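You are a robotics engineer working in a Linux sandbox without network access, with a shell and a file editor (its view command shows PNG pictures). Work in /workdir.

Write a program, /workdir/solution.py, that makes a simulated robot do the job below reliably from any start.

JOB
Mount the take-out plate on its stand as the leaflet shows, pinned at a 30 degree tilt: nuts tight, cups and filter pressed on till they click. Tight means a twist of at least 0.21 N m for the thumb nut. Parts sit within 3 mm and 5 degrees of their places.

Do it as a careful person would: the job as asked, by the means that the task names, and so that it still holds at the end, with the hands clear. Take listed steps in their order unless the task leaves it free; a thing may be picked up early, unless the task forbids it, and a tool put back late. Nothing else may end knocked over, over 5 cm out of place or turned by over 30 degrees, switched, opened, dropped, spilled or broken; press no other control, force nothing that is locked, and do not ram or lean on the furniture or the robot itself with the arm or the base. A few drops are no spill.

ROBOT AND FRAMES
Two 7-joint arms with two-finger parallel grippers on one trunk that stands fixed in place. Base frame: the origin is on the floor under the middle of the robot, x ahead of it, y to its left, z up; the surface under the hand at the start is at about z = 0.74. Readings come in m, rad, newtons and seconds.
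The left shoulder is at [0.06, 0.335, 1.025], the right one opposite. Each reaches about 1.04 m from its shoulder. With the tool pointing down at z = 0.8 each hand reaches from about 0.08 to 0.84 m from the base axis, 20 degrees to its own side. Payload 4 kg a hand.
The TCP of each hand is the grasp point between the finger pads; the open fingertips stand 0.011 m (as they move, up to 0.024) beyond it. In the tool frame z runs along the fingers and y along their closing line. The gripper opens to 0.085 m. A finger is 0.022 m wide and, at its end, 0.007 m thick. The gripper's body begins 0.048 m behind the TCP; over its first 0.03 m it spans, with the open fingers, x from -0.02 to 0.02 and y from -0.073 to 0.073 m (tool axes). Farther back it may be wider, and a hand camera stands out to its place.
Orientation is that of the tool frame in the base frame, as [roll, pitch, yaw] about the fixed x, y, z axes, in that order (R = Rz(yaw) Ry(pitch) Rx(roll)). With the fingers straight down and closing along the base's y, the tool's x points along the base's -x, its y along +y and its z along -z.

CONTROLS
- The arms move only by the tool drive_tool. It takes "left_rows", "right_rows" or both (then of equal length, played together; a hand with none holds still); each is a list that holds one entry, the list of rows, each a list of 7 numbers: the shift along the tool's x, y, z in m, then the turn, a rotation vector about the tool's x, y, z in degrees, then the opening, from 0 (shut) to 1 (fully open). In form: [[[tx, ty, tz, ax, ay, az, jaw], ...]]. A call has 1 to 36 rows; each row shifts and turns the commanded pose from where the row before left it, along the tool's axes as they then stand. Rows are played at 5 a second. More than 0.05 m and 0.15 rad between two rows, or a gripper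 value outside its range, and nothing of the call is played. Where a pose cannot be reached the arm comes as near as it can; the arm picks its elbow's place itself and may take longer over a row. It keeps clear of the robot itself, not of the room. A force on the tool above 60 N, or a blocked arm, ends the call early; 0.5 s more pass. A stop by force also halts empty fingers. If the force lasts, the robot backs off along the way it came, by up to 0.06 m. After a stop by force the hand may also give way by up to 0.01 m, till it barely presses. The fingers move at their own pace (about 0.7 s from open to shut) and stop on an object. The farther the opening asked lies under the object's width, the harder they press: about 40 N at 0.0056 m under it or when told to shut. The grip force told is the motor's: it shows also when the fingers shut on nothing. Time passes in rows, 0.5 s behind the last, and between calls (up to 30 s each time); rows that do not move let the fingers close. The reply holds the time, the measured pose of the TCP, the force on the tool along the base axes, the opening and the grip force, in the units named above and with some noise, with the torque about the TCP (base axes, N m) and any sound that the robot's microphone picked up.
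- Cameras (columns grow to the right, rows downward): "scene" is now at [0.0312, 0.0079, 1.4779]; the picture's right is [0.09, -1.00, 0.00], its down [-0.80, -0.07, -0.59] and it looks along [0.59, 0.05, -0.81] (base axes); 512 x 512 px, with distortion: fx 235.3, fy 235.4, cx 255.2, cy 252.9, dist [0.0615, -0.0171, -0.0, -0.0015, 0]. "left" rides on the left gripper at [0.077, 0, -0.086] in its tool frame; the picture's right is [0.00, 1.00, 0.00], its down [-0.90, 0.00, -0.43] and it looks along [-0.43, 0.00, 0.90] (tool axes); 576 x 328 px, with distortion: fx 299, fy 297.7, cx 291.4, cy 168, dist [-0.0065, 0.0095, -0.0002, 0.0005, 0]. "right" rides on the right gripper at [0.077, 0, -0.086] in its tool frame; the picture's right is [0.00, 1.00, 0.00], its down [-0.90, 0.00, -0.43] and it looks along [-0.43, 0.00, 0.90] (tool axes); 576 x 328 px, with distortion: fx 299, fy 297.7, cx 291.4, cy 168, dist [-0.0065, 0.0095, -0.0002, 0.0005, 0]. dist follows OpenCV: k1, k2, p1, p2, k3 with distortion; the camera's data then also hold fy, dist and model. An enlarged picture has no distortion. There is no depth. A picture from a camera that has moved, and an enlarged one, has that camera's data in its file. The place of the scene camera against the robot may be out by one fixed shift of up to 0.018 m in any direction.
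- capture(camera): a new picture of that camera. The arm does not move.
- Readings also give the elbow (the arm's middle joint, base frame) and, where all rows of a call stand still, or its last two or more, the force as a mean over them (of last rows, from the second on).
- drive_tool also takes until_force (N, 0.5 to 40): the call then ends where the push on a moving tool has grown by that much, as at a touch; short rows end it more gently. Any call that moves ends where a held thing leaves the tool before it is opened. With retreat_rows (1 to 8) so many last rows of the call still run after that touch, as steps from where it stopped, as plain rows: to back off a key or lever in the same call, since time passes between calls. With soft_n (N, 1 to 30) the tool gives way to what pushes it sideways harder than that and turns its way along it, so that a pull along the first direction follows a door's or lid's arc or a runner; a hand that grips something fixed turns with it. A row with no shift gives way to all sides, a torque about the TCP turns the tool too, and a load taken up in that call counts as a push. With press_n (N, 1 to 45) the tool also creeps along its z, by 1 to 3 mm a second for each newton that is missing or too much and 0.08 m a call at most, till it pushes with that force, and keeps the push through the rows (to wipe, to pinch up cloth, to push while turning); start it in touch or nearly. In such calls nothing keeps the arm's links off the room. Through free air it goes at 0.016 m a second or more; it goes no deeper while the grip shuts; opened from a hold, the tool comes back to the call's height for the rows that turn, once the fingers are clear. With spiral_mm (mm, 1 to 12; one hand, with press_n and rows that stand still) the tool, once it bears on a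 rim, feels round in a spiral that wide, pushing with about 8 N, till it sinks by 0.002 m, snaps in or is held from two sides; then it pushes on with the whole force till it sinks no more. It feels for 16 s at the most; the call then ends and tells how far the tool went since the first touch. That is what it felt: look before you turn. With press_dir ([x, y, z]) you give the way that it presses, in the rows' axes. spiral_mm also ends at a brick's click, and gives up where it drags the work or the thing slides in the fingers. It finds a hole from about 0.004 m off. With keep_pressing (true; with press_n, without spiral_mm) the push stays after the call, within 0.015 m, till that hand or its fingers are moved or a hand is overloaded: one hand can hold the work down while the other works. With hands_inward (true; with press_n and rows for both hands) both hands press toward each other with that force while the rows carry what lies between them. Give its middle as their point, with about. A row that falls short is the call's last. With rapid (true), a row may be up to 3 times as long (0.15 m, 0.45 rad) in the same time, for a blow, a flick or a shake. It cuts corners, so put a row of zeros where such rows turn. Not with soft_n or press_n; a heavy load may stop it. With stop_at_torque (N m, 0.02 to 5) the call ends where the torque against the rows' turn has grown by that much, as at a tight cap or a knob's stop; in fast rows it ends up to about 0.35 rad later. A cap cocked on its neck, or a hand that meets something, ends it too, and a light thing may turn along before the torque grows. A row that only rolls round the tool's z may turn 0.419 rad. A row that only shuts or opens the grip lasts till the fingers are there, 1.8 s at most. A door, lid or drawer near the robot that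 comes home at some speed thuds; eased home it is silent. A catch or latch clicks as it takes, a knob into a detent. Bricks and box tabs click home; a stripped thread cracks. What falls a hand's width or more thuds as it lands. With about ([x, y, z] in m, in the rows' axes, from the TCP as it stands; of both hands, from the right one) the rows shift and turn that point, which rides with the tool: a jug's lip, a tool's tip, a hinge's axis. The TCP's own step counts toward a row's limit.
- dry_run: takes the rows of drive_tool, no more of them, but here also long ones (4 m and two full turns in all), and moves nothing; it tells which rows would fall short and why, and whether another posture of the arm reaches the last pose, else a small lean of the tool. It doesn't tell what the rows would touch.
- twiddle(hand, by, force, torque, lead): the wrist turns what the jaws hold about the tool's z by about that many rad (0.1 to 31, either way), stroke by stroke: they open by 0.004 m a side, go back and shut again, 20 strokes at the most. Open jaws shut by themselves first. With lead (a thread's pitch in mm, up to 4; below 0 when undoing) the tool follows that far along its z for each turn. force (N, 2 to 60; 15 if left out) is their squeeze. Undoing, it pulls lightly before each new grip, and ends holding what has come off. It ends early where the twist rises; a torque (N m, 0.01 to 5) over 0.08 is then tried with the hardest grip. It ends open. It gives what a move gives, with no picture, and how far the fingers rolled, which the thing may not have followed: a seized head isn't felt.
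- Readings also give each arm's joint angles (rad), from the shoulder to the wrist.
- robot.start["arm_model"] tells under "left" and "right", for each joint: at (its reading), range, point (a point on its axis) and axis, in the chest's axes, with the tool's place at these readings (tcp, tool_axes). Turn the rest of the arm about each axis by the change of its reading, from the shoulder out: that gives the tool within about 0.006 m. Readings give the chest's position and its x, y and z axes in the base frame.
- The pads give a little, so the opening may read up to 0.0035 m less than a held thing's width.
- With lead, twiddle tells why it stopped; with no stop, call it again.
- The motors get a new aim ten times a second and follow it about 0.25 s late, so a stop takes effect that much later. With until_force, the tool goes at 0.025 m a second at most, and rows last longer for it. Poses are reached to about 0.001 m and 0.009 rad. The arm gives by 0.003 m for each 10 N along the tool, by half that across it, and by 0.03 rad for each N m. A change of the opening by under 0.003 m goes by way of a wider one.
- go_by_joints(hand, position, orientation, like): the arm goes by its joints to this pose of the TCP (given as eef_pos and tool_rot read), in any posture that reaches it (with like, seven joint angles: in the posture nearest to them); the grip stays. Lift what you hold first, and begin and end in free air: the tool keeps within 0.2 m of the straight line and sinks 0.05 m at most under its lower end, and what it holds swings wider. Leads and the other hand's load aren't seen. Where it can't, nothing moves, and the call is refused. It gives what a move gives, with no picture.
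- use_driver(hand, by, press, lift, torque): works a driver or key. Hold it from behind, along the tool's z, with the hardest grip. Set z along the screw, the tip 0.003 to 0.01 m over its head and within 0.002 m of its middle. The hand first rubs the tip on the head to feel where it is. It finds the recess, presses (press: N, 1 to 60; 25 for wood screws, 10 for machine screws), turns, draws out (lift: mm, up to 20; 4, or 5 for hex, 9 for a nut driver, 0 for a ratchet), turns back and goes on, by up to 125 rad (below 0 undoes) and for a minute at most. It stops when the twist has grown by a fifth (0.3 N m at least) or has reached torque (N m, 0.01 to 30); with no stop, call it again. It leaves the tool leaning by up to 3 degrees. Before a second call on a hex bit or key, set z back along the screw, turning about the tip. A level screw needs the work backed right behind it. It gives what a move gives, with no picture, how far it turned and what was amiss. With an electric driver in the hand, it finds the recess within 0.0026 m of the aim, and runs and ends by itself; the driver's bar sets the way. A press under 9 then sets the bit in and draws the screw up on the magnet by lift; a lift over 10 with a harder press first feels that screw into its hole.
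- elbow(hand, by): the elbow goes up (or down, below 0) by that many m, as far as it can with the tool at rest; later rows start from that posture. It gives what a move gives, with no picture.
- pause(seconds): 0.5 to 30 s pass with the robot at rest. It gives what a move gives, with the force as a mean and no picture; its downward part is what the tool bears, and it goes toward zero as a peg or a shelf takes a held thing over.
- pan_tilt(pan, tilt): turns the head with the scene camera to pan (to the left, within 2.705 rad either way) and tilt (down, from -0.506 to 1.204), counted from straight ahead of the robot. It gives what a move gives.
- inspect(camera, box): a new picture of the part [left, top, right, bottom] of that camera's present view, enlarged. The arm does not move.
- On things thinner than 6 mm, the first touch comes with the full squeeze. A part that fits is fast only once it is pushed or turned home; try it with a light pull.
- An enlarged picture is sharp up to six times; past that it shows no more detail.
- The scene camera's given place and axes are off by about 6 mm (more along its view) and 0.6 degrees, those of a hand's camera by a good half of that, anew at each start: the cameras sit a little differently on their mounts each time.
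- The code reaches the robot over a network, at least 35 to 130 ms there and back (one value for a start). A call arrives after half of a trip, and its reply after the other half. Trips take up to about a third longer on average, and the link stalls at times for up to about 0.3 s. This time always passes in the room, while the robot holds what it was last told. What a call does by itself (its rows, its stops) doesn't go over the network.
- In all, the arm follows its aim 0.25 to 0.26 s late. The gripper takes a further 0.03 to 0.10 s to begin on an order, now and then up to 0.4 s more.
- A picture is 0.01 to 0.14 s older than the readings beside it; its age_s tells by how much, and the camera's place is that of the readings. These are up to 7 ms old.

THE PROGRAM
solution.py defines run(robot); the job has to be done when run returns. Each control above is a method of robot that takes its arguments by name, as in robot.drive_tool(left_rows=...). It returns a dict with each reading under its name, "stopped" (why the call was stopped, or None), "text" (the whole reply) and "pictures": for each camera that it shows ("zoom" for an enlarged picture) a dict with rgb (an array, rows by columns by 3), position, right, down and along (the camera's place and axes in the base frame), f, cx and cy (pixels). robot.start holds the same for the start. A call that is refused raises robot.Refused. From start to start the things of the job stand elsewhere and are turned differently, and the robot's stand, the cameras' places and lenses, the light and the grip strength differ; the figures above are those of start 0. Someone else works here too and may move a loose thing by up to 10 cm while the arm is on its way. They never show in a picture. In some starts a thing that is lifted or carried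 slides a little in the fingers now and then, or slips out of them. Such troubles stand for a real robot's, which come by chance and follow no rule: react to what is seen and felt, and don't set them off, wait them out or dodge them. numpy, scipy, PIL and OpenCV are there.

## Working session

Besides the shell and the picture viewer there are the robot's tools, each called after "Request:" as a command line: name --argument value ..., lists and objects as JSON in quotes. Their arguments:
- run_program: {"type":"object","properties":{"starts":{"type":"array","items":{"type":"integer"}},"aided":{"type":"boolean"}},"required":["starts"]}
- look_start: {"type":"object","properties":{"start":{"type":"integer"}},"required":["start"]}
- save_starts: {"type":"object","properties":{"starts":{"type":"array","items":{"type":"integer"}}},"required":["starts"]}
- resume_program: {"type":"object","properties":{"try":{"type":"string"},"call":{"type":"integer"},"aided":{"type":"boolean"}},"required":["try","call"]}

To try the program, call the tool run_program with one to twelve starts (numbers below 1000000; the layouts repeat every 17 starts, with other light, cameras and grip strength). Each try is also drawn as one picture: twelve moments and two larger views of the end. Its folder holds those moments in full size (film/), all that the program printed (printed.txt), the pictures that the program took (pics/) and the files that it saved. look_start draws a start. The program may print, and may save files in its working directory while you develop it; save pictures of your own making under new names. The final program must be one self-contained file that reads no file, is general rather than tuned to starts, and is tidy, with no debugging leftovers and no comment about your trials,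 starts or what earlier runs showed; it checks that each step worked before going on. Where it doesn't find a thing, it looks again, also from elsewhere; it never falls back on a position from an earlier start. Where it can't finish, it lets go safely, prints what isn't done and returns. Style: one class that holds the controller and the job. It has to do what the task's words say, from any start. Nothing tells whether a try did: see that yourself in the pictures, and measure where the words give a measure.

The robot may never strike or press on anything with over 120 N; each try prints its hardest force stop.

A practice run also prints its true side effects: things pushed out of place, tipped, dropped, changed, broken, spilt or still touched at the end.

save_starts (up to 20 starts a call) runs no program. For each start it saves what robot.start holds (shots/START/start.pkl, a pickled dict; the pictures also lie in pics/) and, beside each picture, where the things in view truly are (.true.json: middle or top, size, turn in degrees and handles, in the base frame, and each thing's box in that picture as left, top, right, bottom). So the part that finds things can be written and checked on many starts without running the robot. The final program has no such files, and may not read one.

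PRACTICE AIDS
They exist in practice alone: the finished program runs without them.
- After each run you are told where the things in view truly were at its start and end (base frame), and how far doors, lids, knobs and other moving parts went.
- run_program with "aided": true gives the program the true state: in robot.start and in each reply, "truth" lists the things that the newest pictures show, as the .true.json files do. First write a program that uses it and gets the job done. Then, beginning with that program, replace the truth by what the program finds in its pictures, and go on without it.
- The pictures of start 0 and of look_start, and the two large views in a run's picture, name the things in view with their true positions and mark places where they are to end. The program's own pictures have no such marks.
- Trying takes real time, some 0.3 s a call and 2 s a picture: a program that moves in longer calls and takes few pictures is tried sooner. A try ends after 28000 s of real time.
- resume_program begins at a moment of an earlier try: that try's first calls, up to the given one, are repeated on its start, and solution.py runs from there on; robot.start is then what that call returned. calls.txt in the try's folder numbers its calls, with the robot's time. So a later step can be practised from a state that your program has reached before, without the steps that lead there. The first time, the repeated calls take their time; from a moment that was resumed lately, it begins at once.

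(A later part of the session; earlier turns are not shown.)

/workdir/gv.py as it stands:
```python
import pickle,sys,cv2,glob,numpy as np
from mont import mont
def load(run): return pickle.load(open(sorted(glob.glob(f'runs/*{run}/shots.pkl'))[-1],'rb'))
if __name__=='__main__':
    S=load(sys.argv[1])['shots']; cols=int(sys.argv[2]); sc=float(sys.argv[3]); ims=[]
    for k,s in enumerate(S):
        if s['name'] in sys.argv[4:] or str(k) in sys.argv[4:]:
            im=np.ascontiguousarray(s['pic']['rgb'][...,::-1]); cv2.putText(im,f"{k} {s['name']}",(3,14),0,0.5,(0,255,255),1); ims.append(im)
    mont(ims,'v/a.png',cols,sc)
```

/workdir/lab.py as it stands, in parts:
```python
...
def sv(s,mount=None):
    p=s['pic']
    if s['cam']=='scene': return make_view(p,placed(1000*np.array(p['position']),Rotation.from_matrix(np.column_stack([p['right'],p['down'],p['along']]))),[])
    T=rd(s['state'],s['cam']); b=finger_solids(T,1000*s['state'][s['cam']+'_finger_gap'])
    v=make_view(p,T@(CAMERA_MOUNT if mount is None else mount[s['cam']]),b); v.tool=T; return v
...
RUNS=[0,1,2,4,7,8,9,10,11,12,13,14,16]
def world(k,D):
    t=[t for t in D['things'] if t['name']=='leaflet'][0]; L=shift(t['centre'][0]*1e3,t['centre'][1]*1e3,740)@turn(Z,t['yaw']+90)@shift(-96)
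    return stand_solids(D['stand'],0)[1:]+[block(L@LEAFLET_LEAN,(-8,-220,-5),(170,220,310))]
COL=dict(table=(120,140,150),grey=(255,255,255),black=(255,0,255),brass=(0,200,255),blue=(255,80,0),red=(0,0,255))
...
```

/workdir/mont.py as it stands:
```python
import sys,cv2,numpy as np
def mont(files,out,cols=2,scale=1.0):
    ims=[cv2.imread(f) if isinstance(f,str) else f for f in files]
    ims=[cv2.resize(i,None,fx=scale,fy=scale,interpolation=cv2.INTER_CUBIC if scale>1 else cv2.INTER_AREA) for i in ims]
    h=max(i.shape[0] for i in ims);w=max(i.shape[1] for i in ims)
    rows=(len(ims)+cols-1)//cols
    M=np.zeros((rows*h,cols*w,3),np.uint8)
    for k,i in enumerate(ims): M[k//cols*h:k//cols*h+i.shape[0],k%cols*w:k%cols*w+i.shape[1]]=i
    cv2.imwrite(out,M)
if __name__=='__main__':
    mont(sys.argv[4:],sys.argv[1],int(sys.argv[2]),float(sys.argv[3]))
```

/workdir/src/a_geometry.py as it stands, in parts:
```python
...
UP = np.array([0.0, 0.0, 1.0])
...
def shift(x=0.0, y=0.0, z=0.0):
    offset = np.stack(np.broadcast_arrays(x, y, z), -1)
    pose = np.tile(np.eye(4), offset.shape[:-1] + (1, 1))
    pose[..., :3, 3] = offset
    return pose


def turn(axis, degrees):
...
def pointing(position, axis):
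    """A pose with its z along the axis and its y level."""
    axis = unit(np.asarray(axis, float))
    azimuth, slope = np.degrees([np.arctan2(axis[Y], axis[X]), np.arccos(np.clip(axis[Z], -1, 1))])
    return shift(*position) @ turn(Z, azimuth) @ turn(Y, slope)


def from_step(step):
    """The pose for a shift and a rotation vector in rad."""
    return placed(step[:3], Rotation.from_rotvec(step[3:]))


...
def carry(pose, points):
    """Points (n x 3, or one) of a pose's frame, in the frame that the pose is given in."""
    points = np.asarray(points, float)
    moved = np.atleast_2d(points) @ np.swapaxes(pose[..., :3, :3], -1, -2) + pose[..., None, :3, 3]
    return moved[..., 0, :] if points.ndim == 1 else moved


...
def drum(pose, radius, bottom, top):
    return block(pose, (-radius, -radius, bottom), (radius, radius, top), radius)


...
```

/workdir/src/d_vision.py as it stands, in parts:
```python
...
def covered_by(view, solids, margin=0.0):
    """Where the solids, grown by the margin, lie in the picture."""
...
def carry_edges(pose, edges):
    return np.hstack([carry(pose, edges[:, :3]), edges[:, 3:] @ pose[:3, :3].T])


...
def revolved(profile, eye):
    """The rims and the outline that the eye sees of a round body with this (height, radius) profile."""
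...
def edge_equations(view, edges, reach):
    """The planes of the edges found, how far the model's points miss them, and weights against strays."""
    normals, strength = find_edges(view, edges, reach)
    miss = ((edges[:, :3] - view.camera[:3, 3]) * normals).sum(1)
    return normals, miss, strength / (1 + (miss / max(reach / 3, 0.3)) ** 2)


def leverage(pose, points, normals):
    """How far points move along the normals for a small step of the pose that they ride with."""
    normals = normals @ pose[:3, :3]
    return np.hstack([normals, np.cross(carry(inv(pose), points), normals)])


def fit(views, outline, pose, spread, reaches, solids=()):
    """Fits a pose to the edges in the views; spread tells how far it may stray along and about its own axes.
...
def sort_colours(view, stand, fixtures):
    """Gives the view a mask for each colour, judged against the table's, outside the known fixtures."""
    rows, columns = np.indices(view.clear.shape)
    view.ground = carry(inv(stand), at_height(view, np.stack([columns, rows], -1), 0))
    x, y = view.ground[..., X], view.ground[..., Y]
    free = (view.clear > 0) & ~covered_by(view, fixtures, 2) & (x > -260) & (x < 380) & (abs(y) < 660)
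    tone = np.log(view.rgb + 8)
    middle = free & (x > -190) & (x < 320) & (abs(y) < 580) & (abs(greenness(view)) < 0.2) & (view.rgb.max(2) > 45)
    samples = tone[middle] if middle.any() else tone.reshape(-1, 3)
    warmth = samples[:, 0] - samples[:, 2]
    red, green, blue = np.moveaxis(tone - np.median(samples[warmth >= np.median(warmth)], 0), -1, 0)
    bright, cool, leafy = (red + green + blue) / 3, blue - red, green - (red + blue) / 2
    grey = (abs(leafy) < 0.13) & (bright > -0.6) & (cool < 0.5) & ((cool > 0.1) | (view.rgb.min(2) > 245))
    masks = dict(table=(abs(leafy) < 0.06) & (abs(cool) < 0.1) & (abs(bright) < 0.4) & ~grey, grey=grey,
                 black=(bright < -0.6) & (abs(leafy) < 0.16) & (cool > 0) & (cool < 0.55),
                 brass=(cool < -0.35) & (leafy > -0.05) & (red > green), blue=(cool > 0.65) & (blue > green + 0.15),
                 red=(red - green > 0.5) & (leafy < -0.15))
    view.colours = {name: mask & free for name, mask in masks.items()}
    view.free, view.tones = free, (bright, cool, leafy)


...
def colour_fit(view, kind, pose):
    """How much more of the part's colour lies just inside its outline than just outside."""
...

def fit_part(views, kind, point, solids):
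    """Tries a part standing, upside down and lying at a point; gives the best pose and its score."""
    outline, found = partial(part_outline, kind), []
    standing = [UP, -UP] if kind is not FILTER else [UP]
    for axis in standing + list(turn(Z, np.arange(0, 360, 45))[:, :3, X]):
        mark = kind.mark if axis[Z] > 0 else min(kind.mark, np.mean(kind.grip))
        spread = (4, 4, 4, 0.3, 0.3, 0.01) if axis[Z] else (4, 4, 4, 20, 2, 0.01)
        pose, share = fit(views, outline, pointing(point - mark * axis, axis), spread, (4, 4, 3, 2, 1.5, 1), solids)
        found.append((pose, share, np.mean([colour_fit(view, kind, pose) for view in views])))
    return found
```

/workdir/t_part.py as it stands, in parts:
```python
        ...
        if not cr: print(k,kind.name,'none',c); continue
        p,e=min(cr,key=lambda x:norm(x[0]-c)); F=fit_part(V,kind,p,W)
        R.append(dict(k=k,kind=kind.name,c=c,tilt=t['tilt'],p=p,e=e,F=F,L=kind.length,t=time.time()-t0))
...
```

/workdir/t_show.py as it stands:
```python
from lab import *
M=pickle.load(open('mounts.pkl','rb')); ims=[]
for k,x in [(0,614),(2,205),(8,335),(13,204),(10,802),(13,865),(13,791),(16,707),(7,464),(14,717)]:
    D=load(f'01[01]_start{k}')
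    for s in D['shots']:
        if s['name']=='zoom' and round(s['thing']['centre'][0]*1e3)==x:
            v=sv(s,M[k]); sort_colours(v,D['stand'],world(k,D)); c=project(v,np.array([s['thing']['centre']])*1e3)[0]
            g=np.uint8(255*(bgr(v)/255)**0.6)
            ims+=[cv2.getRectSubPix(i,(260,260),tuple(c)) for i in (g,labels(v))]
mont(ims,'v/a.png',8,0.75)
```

View /workdir/v/a.png

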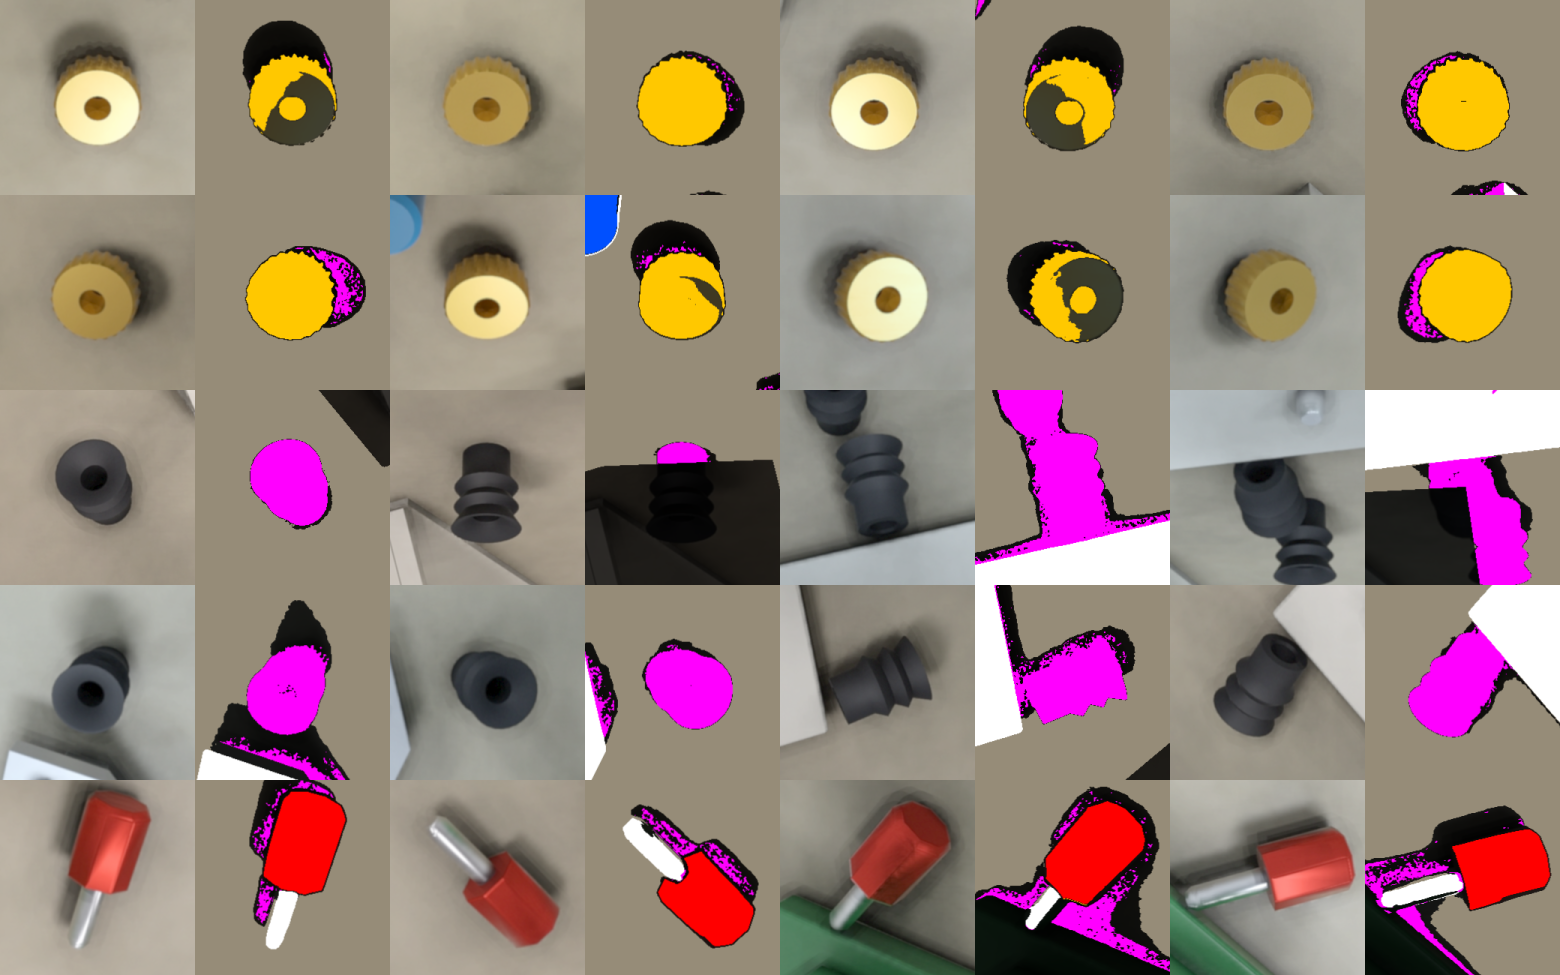

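```bash
cd /workdir && python - <<'EOF'
s=open('src/d_vision.py').read()
s=s.replace("tone = np.log(view.rgb + 8)","tone = np.log(view.rgb + 2)")
a=s.index('def fit_part(')
s=s[:a]+'''def fit_part(views, kind, pose, spread, reaches, solids=()):
    """Fits a part, turning it about its mark."""
    down = shift(z=-kind.mark)
    pose, share = fit(views, partial(seen_from, down, partial(part_outline, kind)), pose @ inv(down), spread, reaches, solids)
    return pose @ down, share


def guess_part(views, kind, point, solids):
    """Tries a round part standing, upside down and lying at a point; gives the best pose and its score."""
    found = []
    for axis in [UP, -UP] + list(turn(Z, np.arange(0, 360, 20))[:, :3, X]):
        mark = kind.mark if axis[Z] > 0 else min(kind.mark, np.mean(kind.grip))
        spread = (4, 4, 4, 0.3, 0.3, 0.01) if axis[Z] else (4, 4, 4, 15, 2, 0.01)
        pose, share = fit_part(views, kind, pointing(point - mark * axis, axis), spread, (5, 4, 3, 3, 2, 2, 1.5, 1, 1), solids)
        found.append((pose, share, np.mean([colour_fit(view, kind, pose) for view in views])))
    return found


'''
open('src/d_vision.py','w').write(s)
s=open('lab.py').read().replace("(-8,-220,-5),(170,220,310)","(-8,-218,-5),(12,218,310)"); open('lab.py','w').write(s)
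s=open('t_part.py').read().replace("F=fit_part","F=guess_part"); open('t_part.py','w').write(s)
EOF
cat > t_prof.py <<'EOF'
from lab import *
M=pickle.load(open('mounts.pkl','rb')); R=pickle.load(open('parts_zoom.pkl','rb')); rows=[]
for k in RUNS:
    D=load(f'01[01]_start{k}'); S=[s for s in D['shots'] if s['name']=='look']; W=world(k,D); A=[];B=[]
    for s in S:
        v=sv(s,M[k]); sort_colours(v,D['stand'],W); T=np.stack(v.tones,-1); c=np.array(s['thing']['centre'])*1e3
        if 'cup' in s['thing']['name']: A.append(T[covered_by(v,[drum(shift(*c),6,-5,5)])&v.free])
        elif 'plate' not in s['thing']['name']: B.append(T[covered_by(v,[drum(shift(*c),60,-5,5)])&~covered_by(v,[drum(shift(*c),17,-15,15)])&v.free&(T[...,0]<-0.6)&(abs(T[...,2])<0.16)&(abs(T[...,1])<0.5)])
    pc=lambda A,q: np.percentile(np.vstack(A),q,axis=0).T.ravel() if len(A) and len(np.vstack(A)) else ''
    print(k,pc(A,[3,50,97]),'|',pc(B,[3,50,97])[:6])
EOF
python t_prof.py
```

```text
0 [-3.69 -1.73 -0.97  0.19  0.28  0.38 -0.13 -0.07 -0.03] | [-1.6  -0.78 -0.61 -0.1  -0.03  0.27]
1 [-3.58 -1.99 -1.11  0.16  0.3   0.42 -0.15 -0.08  0.04] | [-1.44 -0.79 -0.61 -0.32 -0.02  0.21]
2  | [-2.4  -0.95 -0.62 -0.06  0.02  0.33]
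4 [-3.71 -1.69 -1.13  0.16  0.27  0.35 -0.14 -0.07  0.01] | [-1.63 -0.85 -0.61 -0.22 -0.06  0.05]
7 [-3.73 -1.71 -1.08  0.18  0.27  0.35 -0.14 -0.07  0.01] | [-1.47 -0.8  -0.61 -0.37 -0.03  0.04]
8 [-3.62 -1.89 -1.15  0.19  0.3   0.41 -0.18 -0.07  0.02] | [-2.53 -1.14 -0.63 -0.24 -0.01  0.19]
9 [-3.64 -1.81 -1.22  0.21  0.3   0.42 -0.14 -0.07  0.03] | [-1.33 -0.74 -0.61 -0.28 -0.03  0.04]
10 [-3.64 -1.69 -1.03  0.16  0.28  0.36 -0.15 -0.07 -0.01] | [-1.6  -0.87 -0.61 -0.27 -0.04  0.05]
11 [-3.68 -1.73 -1.15  0.12  0.26  0.34 -0.14 -0.07 -0.01] | [-1.34 -0.75 -0.61 -0.09 -0.03  0.03]
12 [-3.4  -1.68 -1.19  0.19  0.29  0.36 -0.11 -0.07 -0.02] | [-1.62 -0.94 -0.62 -0.1  -0.04  0.04]
13 [-3.73 -1.72 -1.17  0.21  0.36  0.47 -0.15 -0.07  0.01] | [-2.21 -0.99 -0.61 -0.04 -0.    0.38]
14 [-3.7  -1.77 -0.96  0.17  0.31  0.4  -0.13 -0.06  0.03] | [-1.95 -0.9  -0.61 -0.22 -0.01  0.1 ]
16 [-3.54 -1.72 -1.07  0.13  0.3   0.37 -0.14 -0.07  0.02] | [-1.61 -0.8  -0.61 -0.38 -0.    0.11]
```

```bash
cd /workdir && python - <<'EOF'
s=open('src/d_vision.py').read()
a=s.index('    grey = (abs(leafy)'); b=s.index('    view.colours =')
s=s[:a]+'''    grey = (abs(leafy + 0.04) < 0.11) & (bright > -0.7) & (cool < 0.55) & ((cool > 0.11) | (view.rgb.min(2) > 245))
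    masks = dict(table=(abs(leafy) < 0.06) & (abs(cool) < 0.1) & (bright > -0.8) & (bright < 0.4) & ~grey, grey=grey,
                 black=(bright < -0.7) & (abs(leafy + 0.06) < 0.16) & (cool > 0.11) & (cool < 0.6),
                 brass=(cool < np.where(view.rgb[..., 0] > 245, -0.05, -0.35)) & (leafy > -0.05) & (red > green - 0.15),
                 blue=(cool > 0.7) & (blue > green + 0.15), red=(red - green > 0.5) & (leafy < -0.15))
'''+s[b:]
open('src/d_vision.py','w').write(s)
EOF
export OMP_NUM_THREADS=1; (python t_part.py zoom cup nut dowel pin filter > /tmp/a.txt &  python t_part.py look cup nut dowel pin filter; wait; cat /tmp/a.txt)
cat > t_prof.py <<'EOF'
from lab import *
M=pickle.load(open('mounts.pkl','rb')); R=pickle.load(open('parts_zoom.pkl','rb')); data={}
for k in RUNS:
    D=load(f'01[01]_start{k}'); S=[s for s in D['shots'] if s['name']=='zoom']
    for r in R:
        if r['k']==k:
            f=max(r['F'],key=lambda f:f[1]+f[2])
            if f[1]>0.3 and norm(carry(f[0],(0,0,r['L']/2))-r['c'])<4 and (r['tilt'] or len(data.get(r['kind'],[]))<1.2*RUNS.index(k)+1):
                data.setdefault(r['kind'],[]).append([[sv(s,M[k]) for s in S if norm(np.array(s['thing']['centre'])*1e3-r['c'])<1],f[0],r['c']])
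for kind,prof in ((CUP,CUP.profile),(PIN,((0,3),(2,4),(25,4),(25,10.3),(51,10.3),(53,8.5))),(NUT,NUT.profile),(DOWEL,DOWEL.profile),(FILTER,FILTER.profile)):
    prof=np.array(prof,float); p0=prof.copy(); G=data[kind.name]; n=prof.size
    for reach in (1.5,1.2,1,.8,.6,.6,.5):
        N=n+6*len(G); A=np.eye(N)*1e-3; A[:n,:n]=np.eye(n)*2; A[0,0]=1e4; b=np.zeros(N); b[:n]=2*(prof-p0).ravel(); W=[]
        for gi,g in enumerate(G):
            for v in g[0]:
                pr=[tuple(x) for x in prof]; E=revolved(pr,carry(inv(g[1]),v.camera[:3,3])); Ew=carry_edges(g[1],E); nr,miss,w=edge_equations(v,Ew,reach); W+=list(w)
                nl=nr@g[1][:3,:3]; rr=np.hypot(E[:,0],E[:,1]); J=np.zeros((len(E),N)); dr=(nl[:,:2]*E[:,:2]).sum(1)/rr
                for j in range(len(E)):
                    d=np.hypot(prof[:,0]-E[j,2],prof[:,1]-rr[j])
                    if d.min()<1e-3: i=d.argmin(); J[j,2*i]=nl[j,2]; J[j,2*i+1]=dr[j]
                    else:
                        i=np.searchsorted(prof[:,0],E[j,2])-1; t=(E[j,2]-prof[i,0])/(prof[i+1,0]-prof[i,0]); J[j,2*i:2*i+4]=[(1-t)*nl[j,2],(1-t)*dr[j],t*nl[j,2],t*dr[j]]
                J[:,n+6*gi:n+6*gi+6]=leverage(g[1],Ew[:,:3],nr); A+=J.T*w@J; b+=J.T*w@miss
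        st=-np.linalg.solve(A,b); prof+=st[:n].reshape(-1,2); prof[:,0]=np.maximum.accumulate(prof[:,0])
        for gi,g in enumerate(G): s6=st[n+6*gi:n+6*gi+6]; s6[5]=0; g[1]=g[1]@from_step(s6)
    print(kind.name,len(G),round(np.mean(W),2),[tuple(x) for x in np.round(prof,1).tolist()],'z0',np.array([g[1][2,3]-740 for g in G]))
EOF
python t_prof.py
```

```text
0 thumb nut none [ 614. -265.  748.]
4 thumb nut none [ 584. -405.  748.]
0 cup none [656. 307. 763.]
12 cup none [564. 355. 763.]
13 thumb nut none [ 204. -551.  748.]
cup 16 0.68 [(0.0, 8.0), (9.3, 8.0), (12.5, 10.4), (16.0, 7.8), (19.5, 10.4), (21.9, 8.1), (26.9, 11.1)] z0 [10.64 10.65  0.11 11.72  1.58 10.78  0.81 10.97  2.2  11.57 26.65  9.33 10.71 10.7   0.85 11.26]
index pin 8 0.6 [(-0.0, 2.7), (2.0, 4.0), (25.2, 4.0), (25.7, 10.4), (51.1, 10.3), (52.6, 8.5)] z0 [10.65  9.2   8.62  9.17  9.01 10.2  10.07  9.81]
thumb nut 16 0.71 [(0.0, 8.0), (5.0, 8.0), (5.1, 13.4), (16.4, 13.0)] z0 [-0.01  0.19 -0.06  0.94 -0.44  0.4  -0.01 -0.14  0.34  1.16  1.94  0.49  0.75  0.81  0.88  0.5 ]
dowel 16 0.61 [(-0.0, 3.2), (1.7, 4.0), (19.0, 3.9), (19.6, 6.9), (34.3, 6.8)] z0 [-1.12 -1.75 -1.51  0.55 -0.91 -0.95 -1.71 -0.85 -1.34 -0.63  0.31 -0.84 -0.82 -0.34 -1.01 -1.01]
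filter 13 0.83 [(-0.0, 11.0), (26.2, 10.9), (28.0, 9.0)] z0 [25.42 25.18 27.19 25.73 26.34 24.97 25.66 25.66 27.19 26.17 26.45 26.37 25.36]
```

```bash
cd /workdir && sed -i 's/^for k,x in .*/for k,x in [(0,614),(4,584),(13,204),(0,656),(12,564),(0,541),(13,865),(4,477)]:/' t_show.py && python t_show.py
```

```text
(no output)
```

View /workdir/v/a.png

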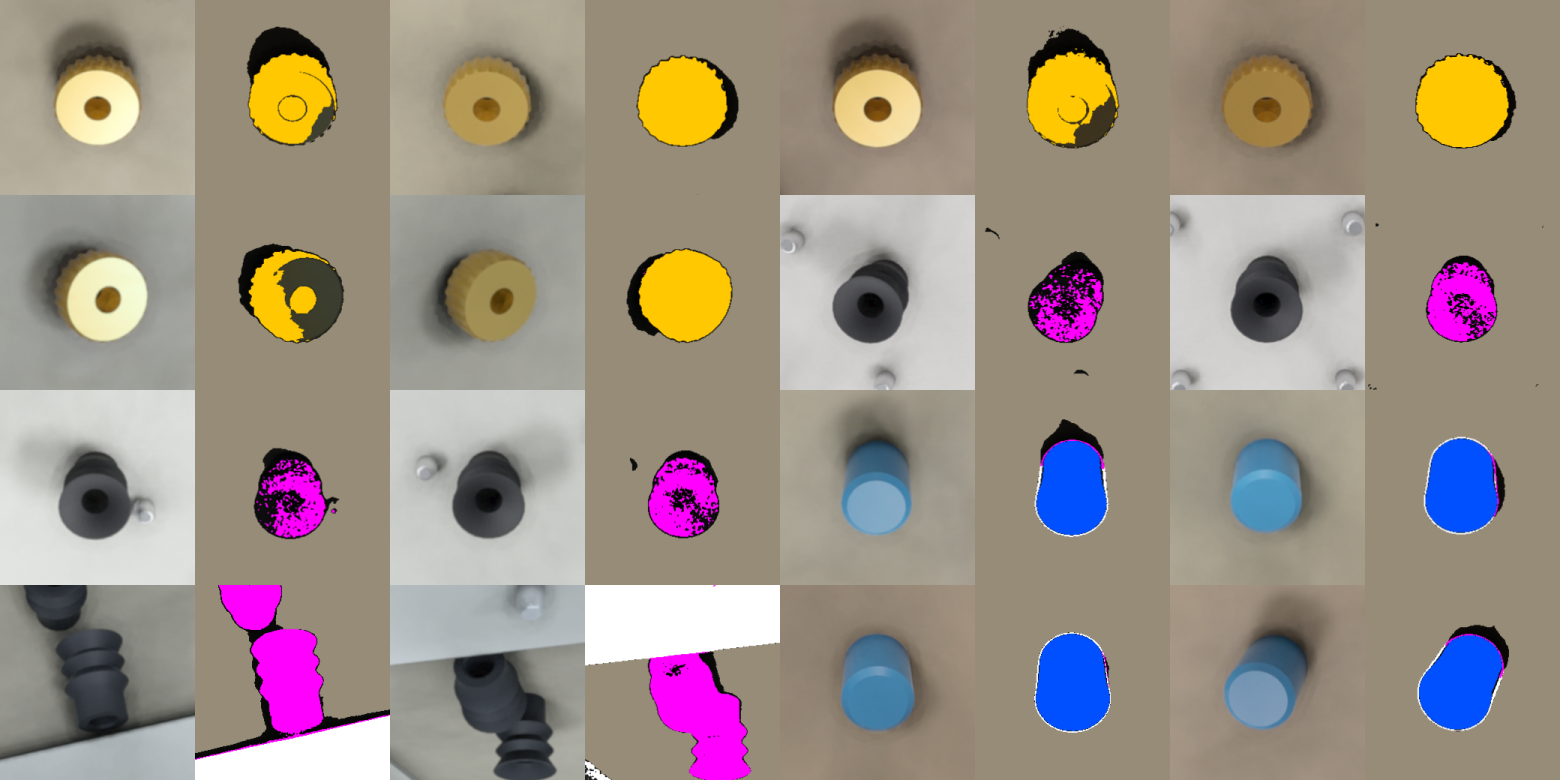

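```bash
cd /workdir; ls; ls src; wc -l src/*; cat src/a_geometry.py src/b_robot.py
```

```text
ba.py
devlib.py
e1.py
e2.py
e3.py
e4.py
e5.py
e6.py
fit_parts.py
fit_stand.py
fit_stand2.py
gather.py
gv.py
lab.py
leaflets.pkl
mont.py
mounts.pkl
mounts_ref.pkl
parts_look.pkl
parts_zoom.pkl
pics
runs
sh.py
shots
solution.py
src
standpar.pkl
start0
t_cal.py
t_cal2.py
t_col.py
t_kin.py
t_leaf.py
t_leaf2.py
t_mod.py
t_ov.py
t_part.py
t_part2.py
t_prof.py
t_show.py
tri.py
truths.py
v
a_geometry.py
b_robot.py
c_things.py
d_vision.py
e_motion.py
  120 src/a_geometry.py
  113 src/b_robot.py
   53 src/c_things.py
  372 src/d_vision.py
  148 src/e_motion.py
  806 total
"""Mounts the take-out plate on its stand, pinned at 30 degrees, in the leaflet's order.

Lengths are in mm, angles in degrees (joint angles in rad), poses are 4 x 4 matrices.
The stand's frame lies on the table under the pivot: x away from the robot, y to its left.
A part's frame lies at the end that goes in first, with z along the part.
"""
import heapq
import itertools
from functools import partial
from types import SimpleNamespace

import cv2
import numpy as np
from numpy.linalg import inv, norm
from scipy.spatial.transform import Rotation

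X, Y, Z = 0, 1, 2
HANDS = ("left", "right")
UP = np.array([0.0, 0.0, 1.0])


# ---------------------------------------------------------------- poses and solids

def unit(v):
    return v / np.maximum(norm(v, axis=-1, keepdims=True), 1e-9)


def shift(x=0.0, y=0.0, z=0.0):
    offset = np.stack(np.broadcast_arrays(x, y, z), -1)
    pose = np.tile(np.eye(4), offset.shape[:-1] + (1, 1))
    pose[..., :3, 3] = offset
    return pose


def turn(axis, degrees):
    angle = np.radians(degrees)
    pose = np.tile(np.eye(4), np.shape(angle) + (1, 1))
    i, j = (axis + 1) % 3, (axis + 2) % 3
    pose[..., i, i] = pose[..., j, j] = np.cos(angle)
    pose[..., j, i], pose[..., i, j] = np.sin(angle), -np.sin(angle)
    return pose


def placed(position, rotation):
    pose = shift(*position)
    pose[:3, :3] = rotation.as_matrix()
    return pose


def pointing(position, axis):
    """A pose with its z along the axis and its y level."""
    axis = unit(np.asarray(axis, float))
    azimuth, slope = np.degrees([np.arctan2(axis[Y], axis[X]), np.arccos(np.clip(axis[Z], -1, 1))])
    return shift(*position) @ turn(Z, azimuth) @ turn(Y, slope)


def from_step(step):
    """The pose for a shift and a rotation vector in rad."""
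    return placed(step[:3], Rotation.from_rotvec(step[3:]))


def to_step(pose):
    return np.r_[pose[:3, 3], Rotation.from_matrix(pose[:3, :3]).as_rotvec()]


def carry(pose, points):
    """Points (n x 3, or one) of a pose's frame, in the frame that the pose is given in."""
    points = np.asarray(points, float)
    moved = np.atleast_2d(points) @ np.swapaxes(pose[..., :3, :3], -1, -2) + pose[..., None, :3, 3]
    return moved[..., 0, :] if points.ndim == 1 else moved


def angle_between(a, b):
    return np.degrees(np.arccos(np.clip((unit(a) * unit(b)).sum(-1), -1, 1)))


def grid(*values):
    """All combinations of the values, one column for each."""
    return np.array(list(itertools.product(*values)), float)


def block(pose, low, high, rounding=0.0):
    """A box whose upright edges are rounded."""
    low, high = np.array(low, float), np.array(high, float)
    return SimpleNamespace(pose=pose @ shift(*(low + high) / 2), half=abs(high - low) / 2, rounding=rounding)


def drum(pose, radius, bottom, top):
    return block(pose, (-radius, -radius, bottom), (radius, radius, top), radius)


def distance(points, solids):
    """How far each point is from the nearest solid; below zero inside."""
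    flat = points.reshape(-1, 3).astype(np.float32)
    least = np.full(len(flat), 1e4, np.float32)
    for solid in solids:
        pose, (a, b, c) = solid.pose.astype(np.float32), solid.half.astype(np.float32)
        x, y, z = abs(pose[:3, :3].T @ (flat - pose[:3, 3]).T)
        side = outside(x - a + solid.rounding, y - b + solid.rounding) - solid.rounding
        least = np.minimum(least, outside(side, z - c))
    return least.reshape(points.shape[:-1])


def outside(a, b):
    return np.sqrt(np.maximum(a, 0) ** 2 + np.maximum(b, 0) ** 2) + np.minimum(np.maximum(a, b), 0)


def hidden(points, eyes, solids):
    """Whether a solid, taken as a box, lies between each point and its eye."""
    covered = np.zeros(np.broadcast_shapes(np.shape(points), np.shape(eyes))[:-1], bool)
    for solid in solids:
        start = carry(inv(solid.pose), points)
        ray = carry(inv(solid.pose), eyes) - start + 1e-9
        half = solid.half - 1
        first, second = (-half - start) / ray, (half - start) / ray
        enters, leaves = np.minimum(first, second).max(-1), np.maximum(first, second).min(-1)
        covered |= (enters < leaves) & (leaves > 0) & (enters < 1)
    return covered


# ---------------------------------------------------------------- the robot's body

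FULL_GAP = 85.0
CAMERA_MOUNT = shift(77, 0, -86) @ turn(Z, 90) @ turn(X, -25.5)
HEAD_POLE = drum(np.eye(4), 70, 0, 1600)
SWIVELS = np.radians(np.arange(-75, 76, 15))


def fingertip(gap):
    """How far the fingertips stand beyond the TCP."""
    return np.sqrt(57.5 ** 2 - (gap / 2 - 5.5) ** 2) - 33


def hand_balls(gap):
    """Balls (x, y, z, radius) that cover the fingers, the gripper, its camera and the wrist."""
    half, tip = gap / 2, fingertip(gap)
    finger = [(x, half + y, tip, 0) for x in (-11, 0, 11) for y in (0, 7)]
    finger += [(x, half + 3.5, tip - 4, 3.5) for x in (-8, 0, 8)]
    finger += [(x, half + 5.5, tip - z, 6) for x in (-6, 6) for z in (12, 21, 30, 39)]
    finger += [(x, half + 13, tip - 52, 14) for x in (-5, 5)]
    finger += list(np.linspace((0, half + 13, tip - 52, 16), (0, 44 + half / 5, -75, 22), 4)[1:])
    finger += [(0, 20, -72, 24), (58, 26, -155, 28)]
    body = [(0, 0, -110, 44), (0, 0, -145, 46), (79, 0, -99, 27), (50, 0, -115, 20), (-38, 0, -102, 25),
            (0, 0, -190, 50), (0, 0, -245, 52), (0, 0, -310, 70)]
    return np.vstack([finger, np.array(finger) * (1, -1, 1, 1), body])


def finger_solids(tool, gap):
    """The fingers as their own hand's camera sees them."""
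    half, tip = gap / 2, fingertip(gap)
    boxes = [((-11.7, half - 0.5, tip - 45), (11.7, half + 8, tip + 0.7)), ((-12, half, tip - 45), (9, half + 14, tip - 6)),
             ((-15, half, -60), (15, half + 30, tip - 39)), ((-20, 0, -70), (20, 75, tip - 55))]
    return [block(tool @ turn(Z, side), *box) for side in (0, 180) for box in boxes]


def make_arm(model, chest, tool):
    """An arm's chain of joints from the robot's own account of it."""
    points = carry(chest, 1000 * np.array(model["point"]))
    axes = unit(np.array(model["axis"]) @ chest[:3, :3].T)
    joints = [np.eye(4)] + [pointing(p, a) for p, a in zip(points, axes)] + [tool]
    spans = (np.diff([points[0], points[1], points[3], points[5], tool[:3, 3]], axis=0) * axes[::2]).sum(1)
    signs = np.ones(7)
    signs[::2] = np.sign(spans)
    chain = np.eye(4)
    for k, angle in enumerate(np.degrees(signs * model["at"])):
        chain = chain @ turn(Y if k % 2 else Z, angle)
    rest = inv(chain) @ tool
    return SimpleNamespace(links=[inv(a) @ b for a, b in zip(joints, joints[1:])], at=np.array(model["at"]),
                           limits=np.array(model["range"]).T, shoulder=points[0] + spans[0] * axes[0],
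                           lengths=abs(spans[1:]), signs=signs, roll=np.arctan2(rest[Y, X], rest[X, X]))


def joint_frames(arm, angles):
    """The poses of the seven joints and, last, of the tool."""
    frames = [np.eye(4)]
    for k in range(7):
        frames.append(frames[-1] @ arm.links[k] @ turn(Z, np.degrees(angles[..., k] - arm.at[k])))
    return np.stack(frames[1:] + [frames[-1] @ arm.links[7]])


def solve_joints(arm, pose, angles):
    """Joint angles near the given ones that bring the tool as near as they can to the pose."""
    for _ in range(15):
        frames = joint_frames(arm, angles)
        local = inv(frames[7]) @ frames[:7]
        jacobian = np.hstack([np.cross(local[:, :3, 3], local[:, :3, Z]), 300 * local[:, :3, Z]]).T
        miss = to_step(inv(frames[7]) @ pose) * (1, 1, 1, 300, 300, 300)
        step = jacobian.T @ np.linalg.solve(jacobian @ jacobian.T + 200 * np.eye(6), miss)
        angles = np.clip(angles + step / max(1, 4 * abs(step).max()), arm.limits[0] + 0.1, arm.limits[1] - 0.1)
    return angles


def postures(arm, poses, near):
    """For each tool pose the easiest posture and its cost, which is infinite out of reach."""
    upper, fore, hand = arm.lengths
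    wrist = carry(poses, (0, 0, -hand)) - arm.shoulder
    span = norm(wrist, axis=1, keepdims=True)
    along = np.minimum((upper ** 2 + span ** 2 - fore ** 2) / (2 * span), upper)
    side = unit(np.cross(wrist, UP))
    bend = np.cos(SWIVELS)[:, None, None] * np.cross(side, unit(wrist)) + np.sin(SWIVELS)[:, None, None] * side
    elbow = along * unit(wrist) + np.sqrt(upper ** 2 - along ** 2) * bend
    chain, angles = np.eye(4), []
    for link in (unit(elbow), unit(wrist - elbow), poses[:, :3, Z], poses[:, :3, X]):
        x, y, z = np.moveaxis((link[..., None, :] @ chain[..., :3, :3])[..., 0, :], -1, 0)
        angles += [np.arctan2(y, x), np.arccos(np.clip(z, -1, 1))]
        chain = chain @ turn(Z, np.degrees(angles[-2])) @ turn(Y, np.degrees(angles[-1]))
    angles = np.stack(angles[:6] + [angles[6] - arm.roll], -1)
    for k in (1, 5):
        flipped = angles.copy()
        flipped[..., k] *= -1
        flipped[..., [k - 1, k + 1]] += np.pi
        angles = np.concatenate([angles, flipped])
    angles = (angles * arm.signs + np.pi) % (2 * np.pi) - np.pi
    room = np.minimum(angles - arm.limits[0], arm.limits[1] - angles)
    cost = (6 * (np.maximum(0.55 - room, 0) ** 2).sum(-1) + 0.6 * np.tile(SWIVELS, 4)[:, None] ** 2
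            + 3 * np.maximum(0.4 - abs(angles[..., 5]), 0) + 0.15 * norm(angles - near, axis=-1)
            + 0.03 * (angles[..., [2, 4]] ** 2).sum(-1))
    cost[room.min(-1) < 0.15] = np.inf
    best, each = cost.argmin(0), np.arange(len(poses))
    return angles[best, each], cost[best, each]


def clearance(poses, balls, solids):
    """The least distance to the solids of balls that ride with each pose."""
    return (distance(carry(poses, balls[:, :3]), solids) - balls[:, 3]).min(-1)


def link_points(frames):
    """Points along the upper arm and the forearm."""
    shoulder, elbow, wrist = frames[[1, 3, 5]][..., :3, 3]
    return np.concatenate([np.linspace(shoulder, elbow, 6), np.linspace(elbow, wrist, 5)[1:]])
```

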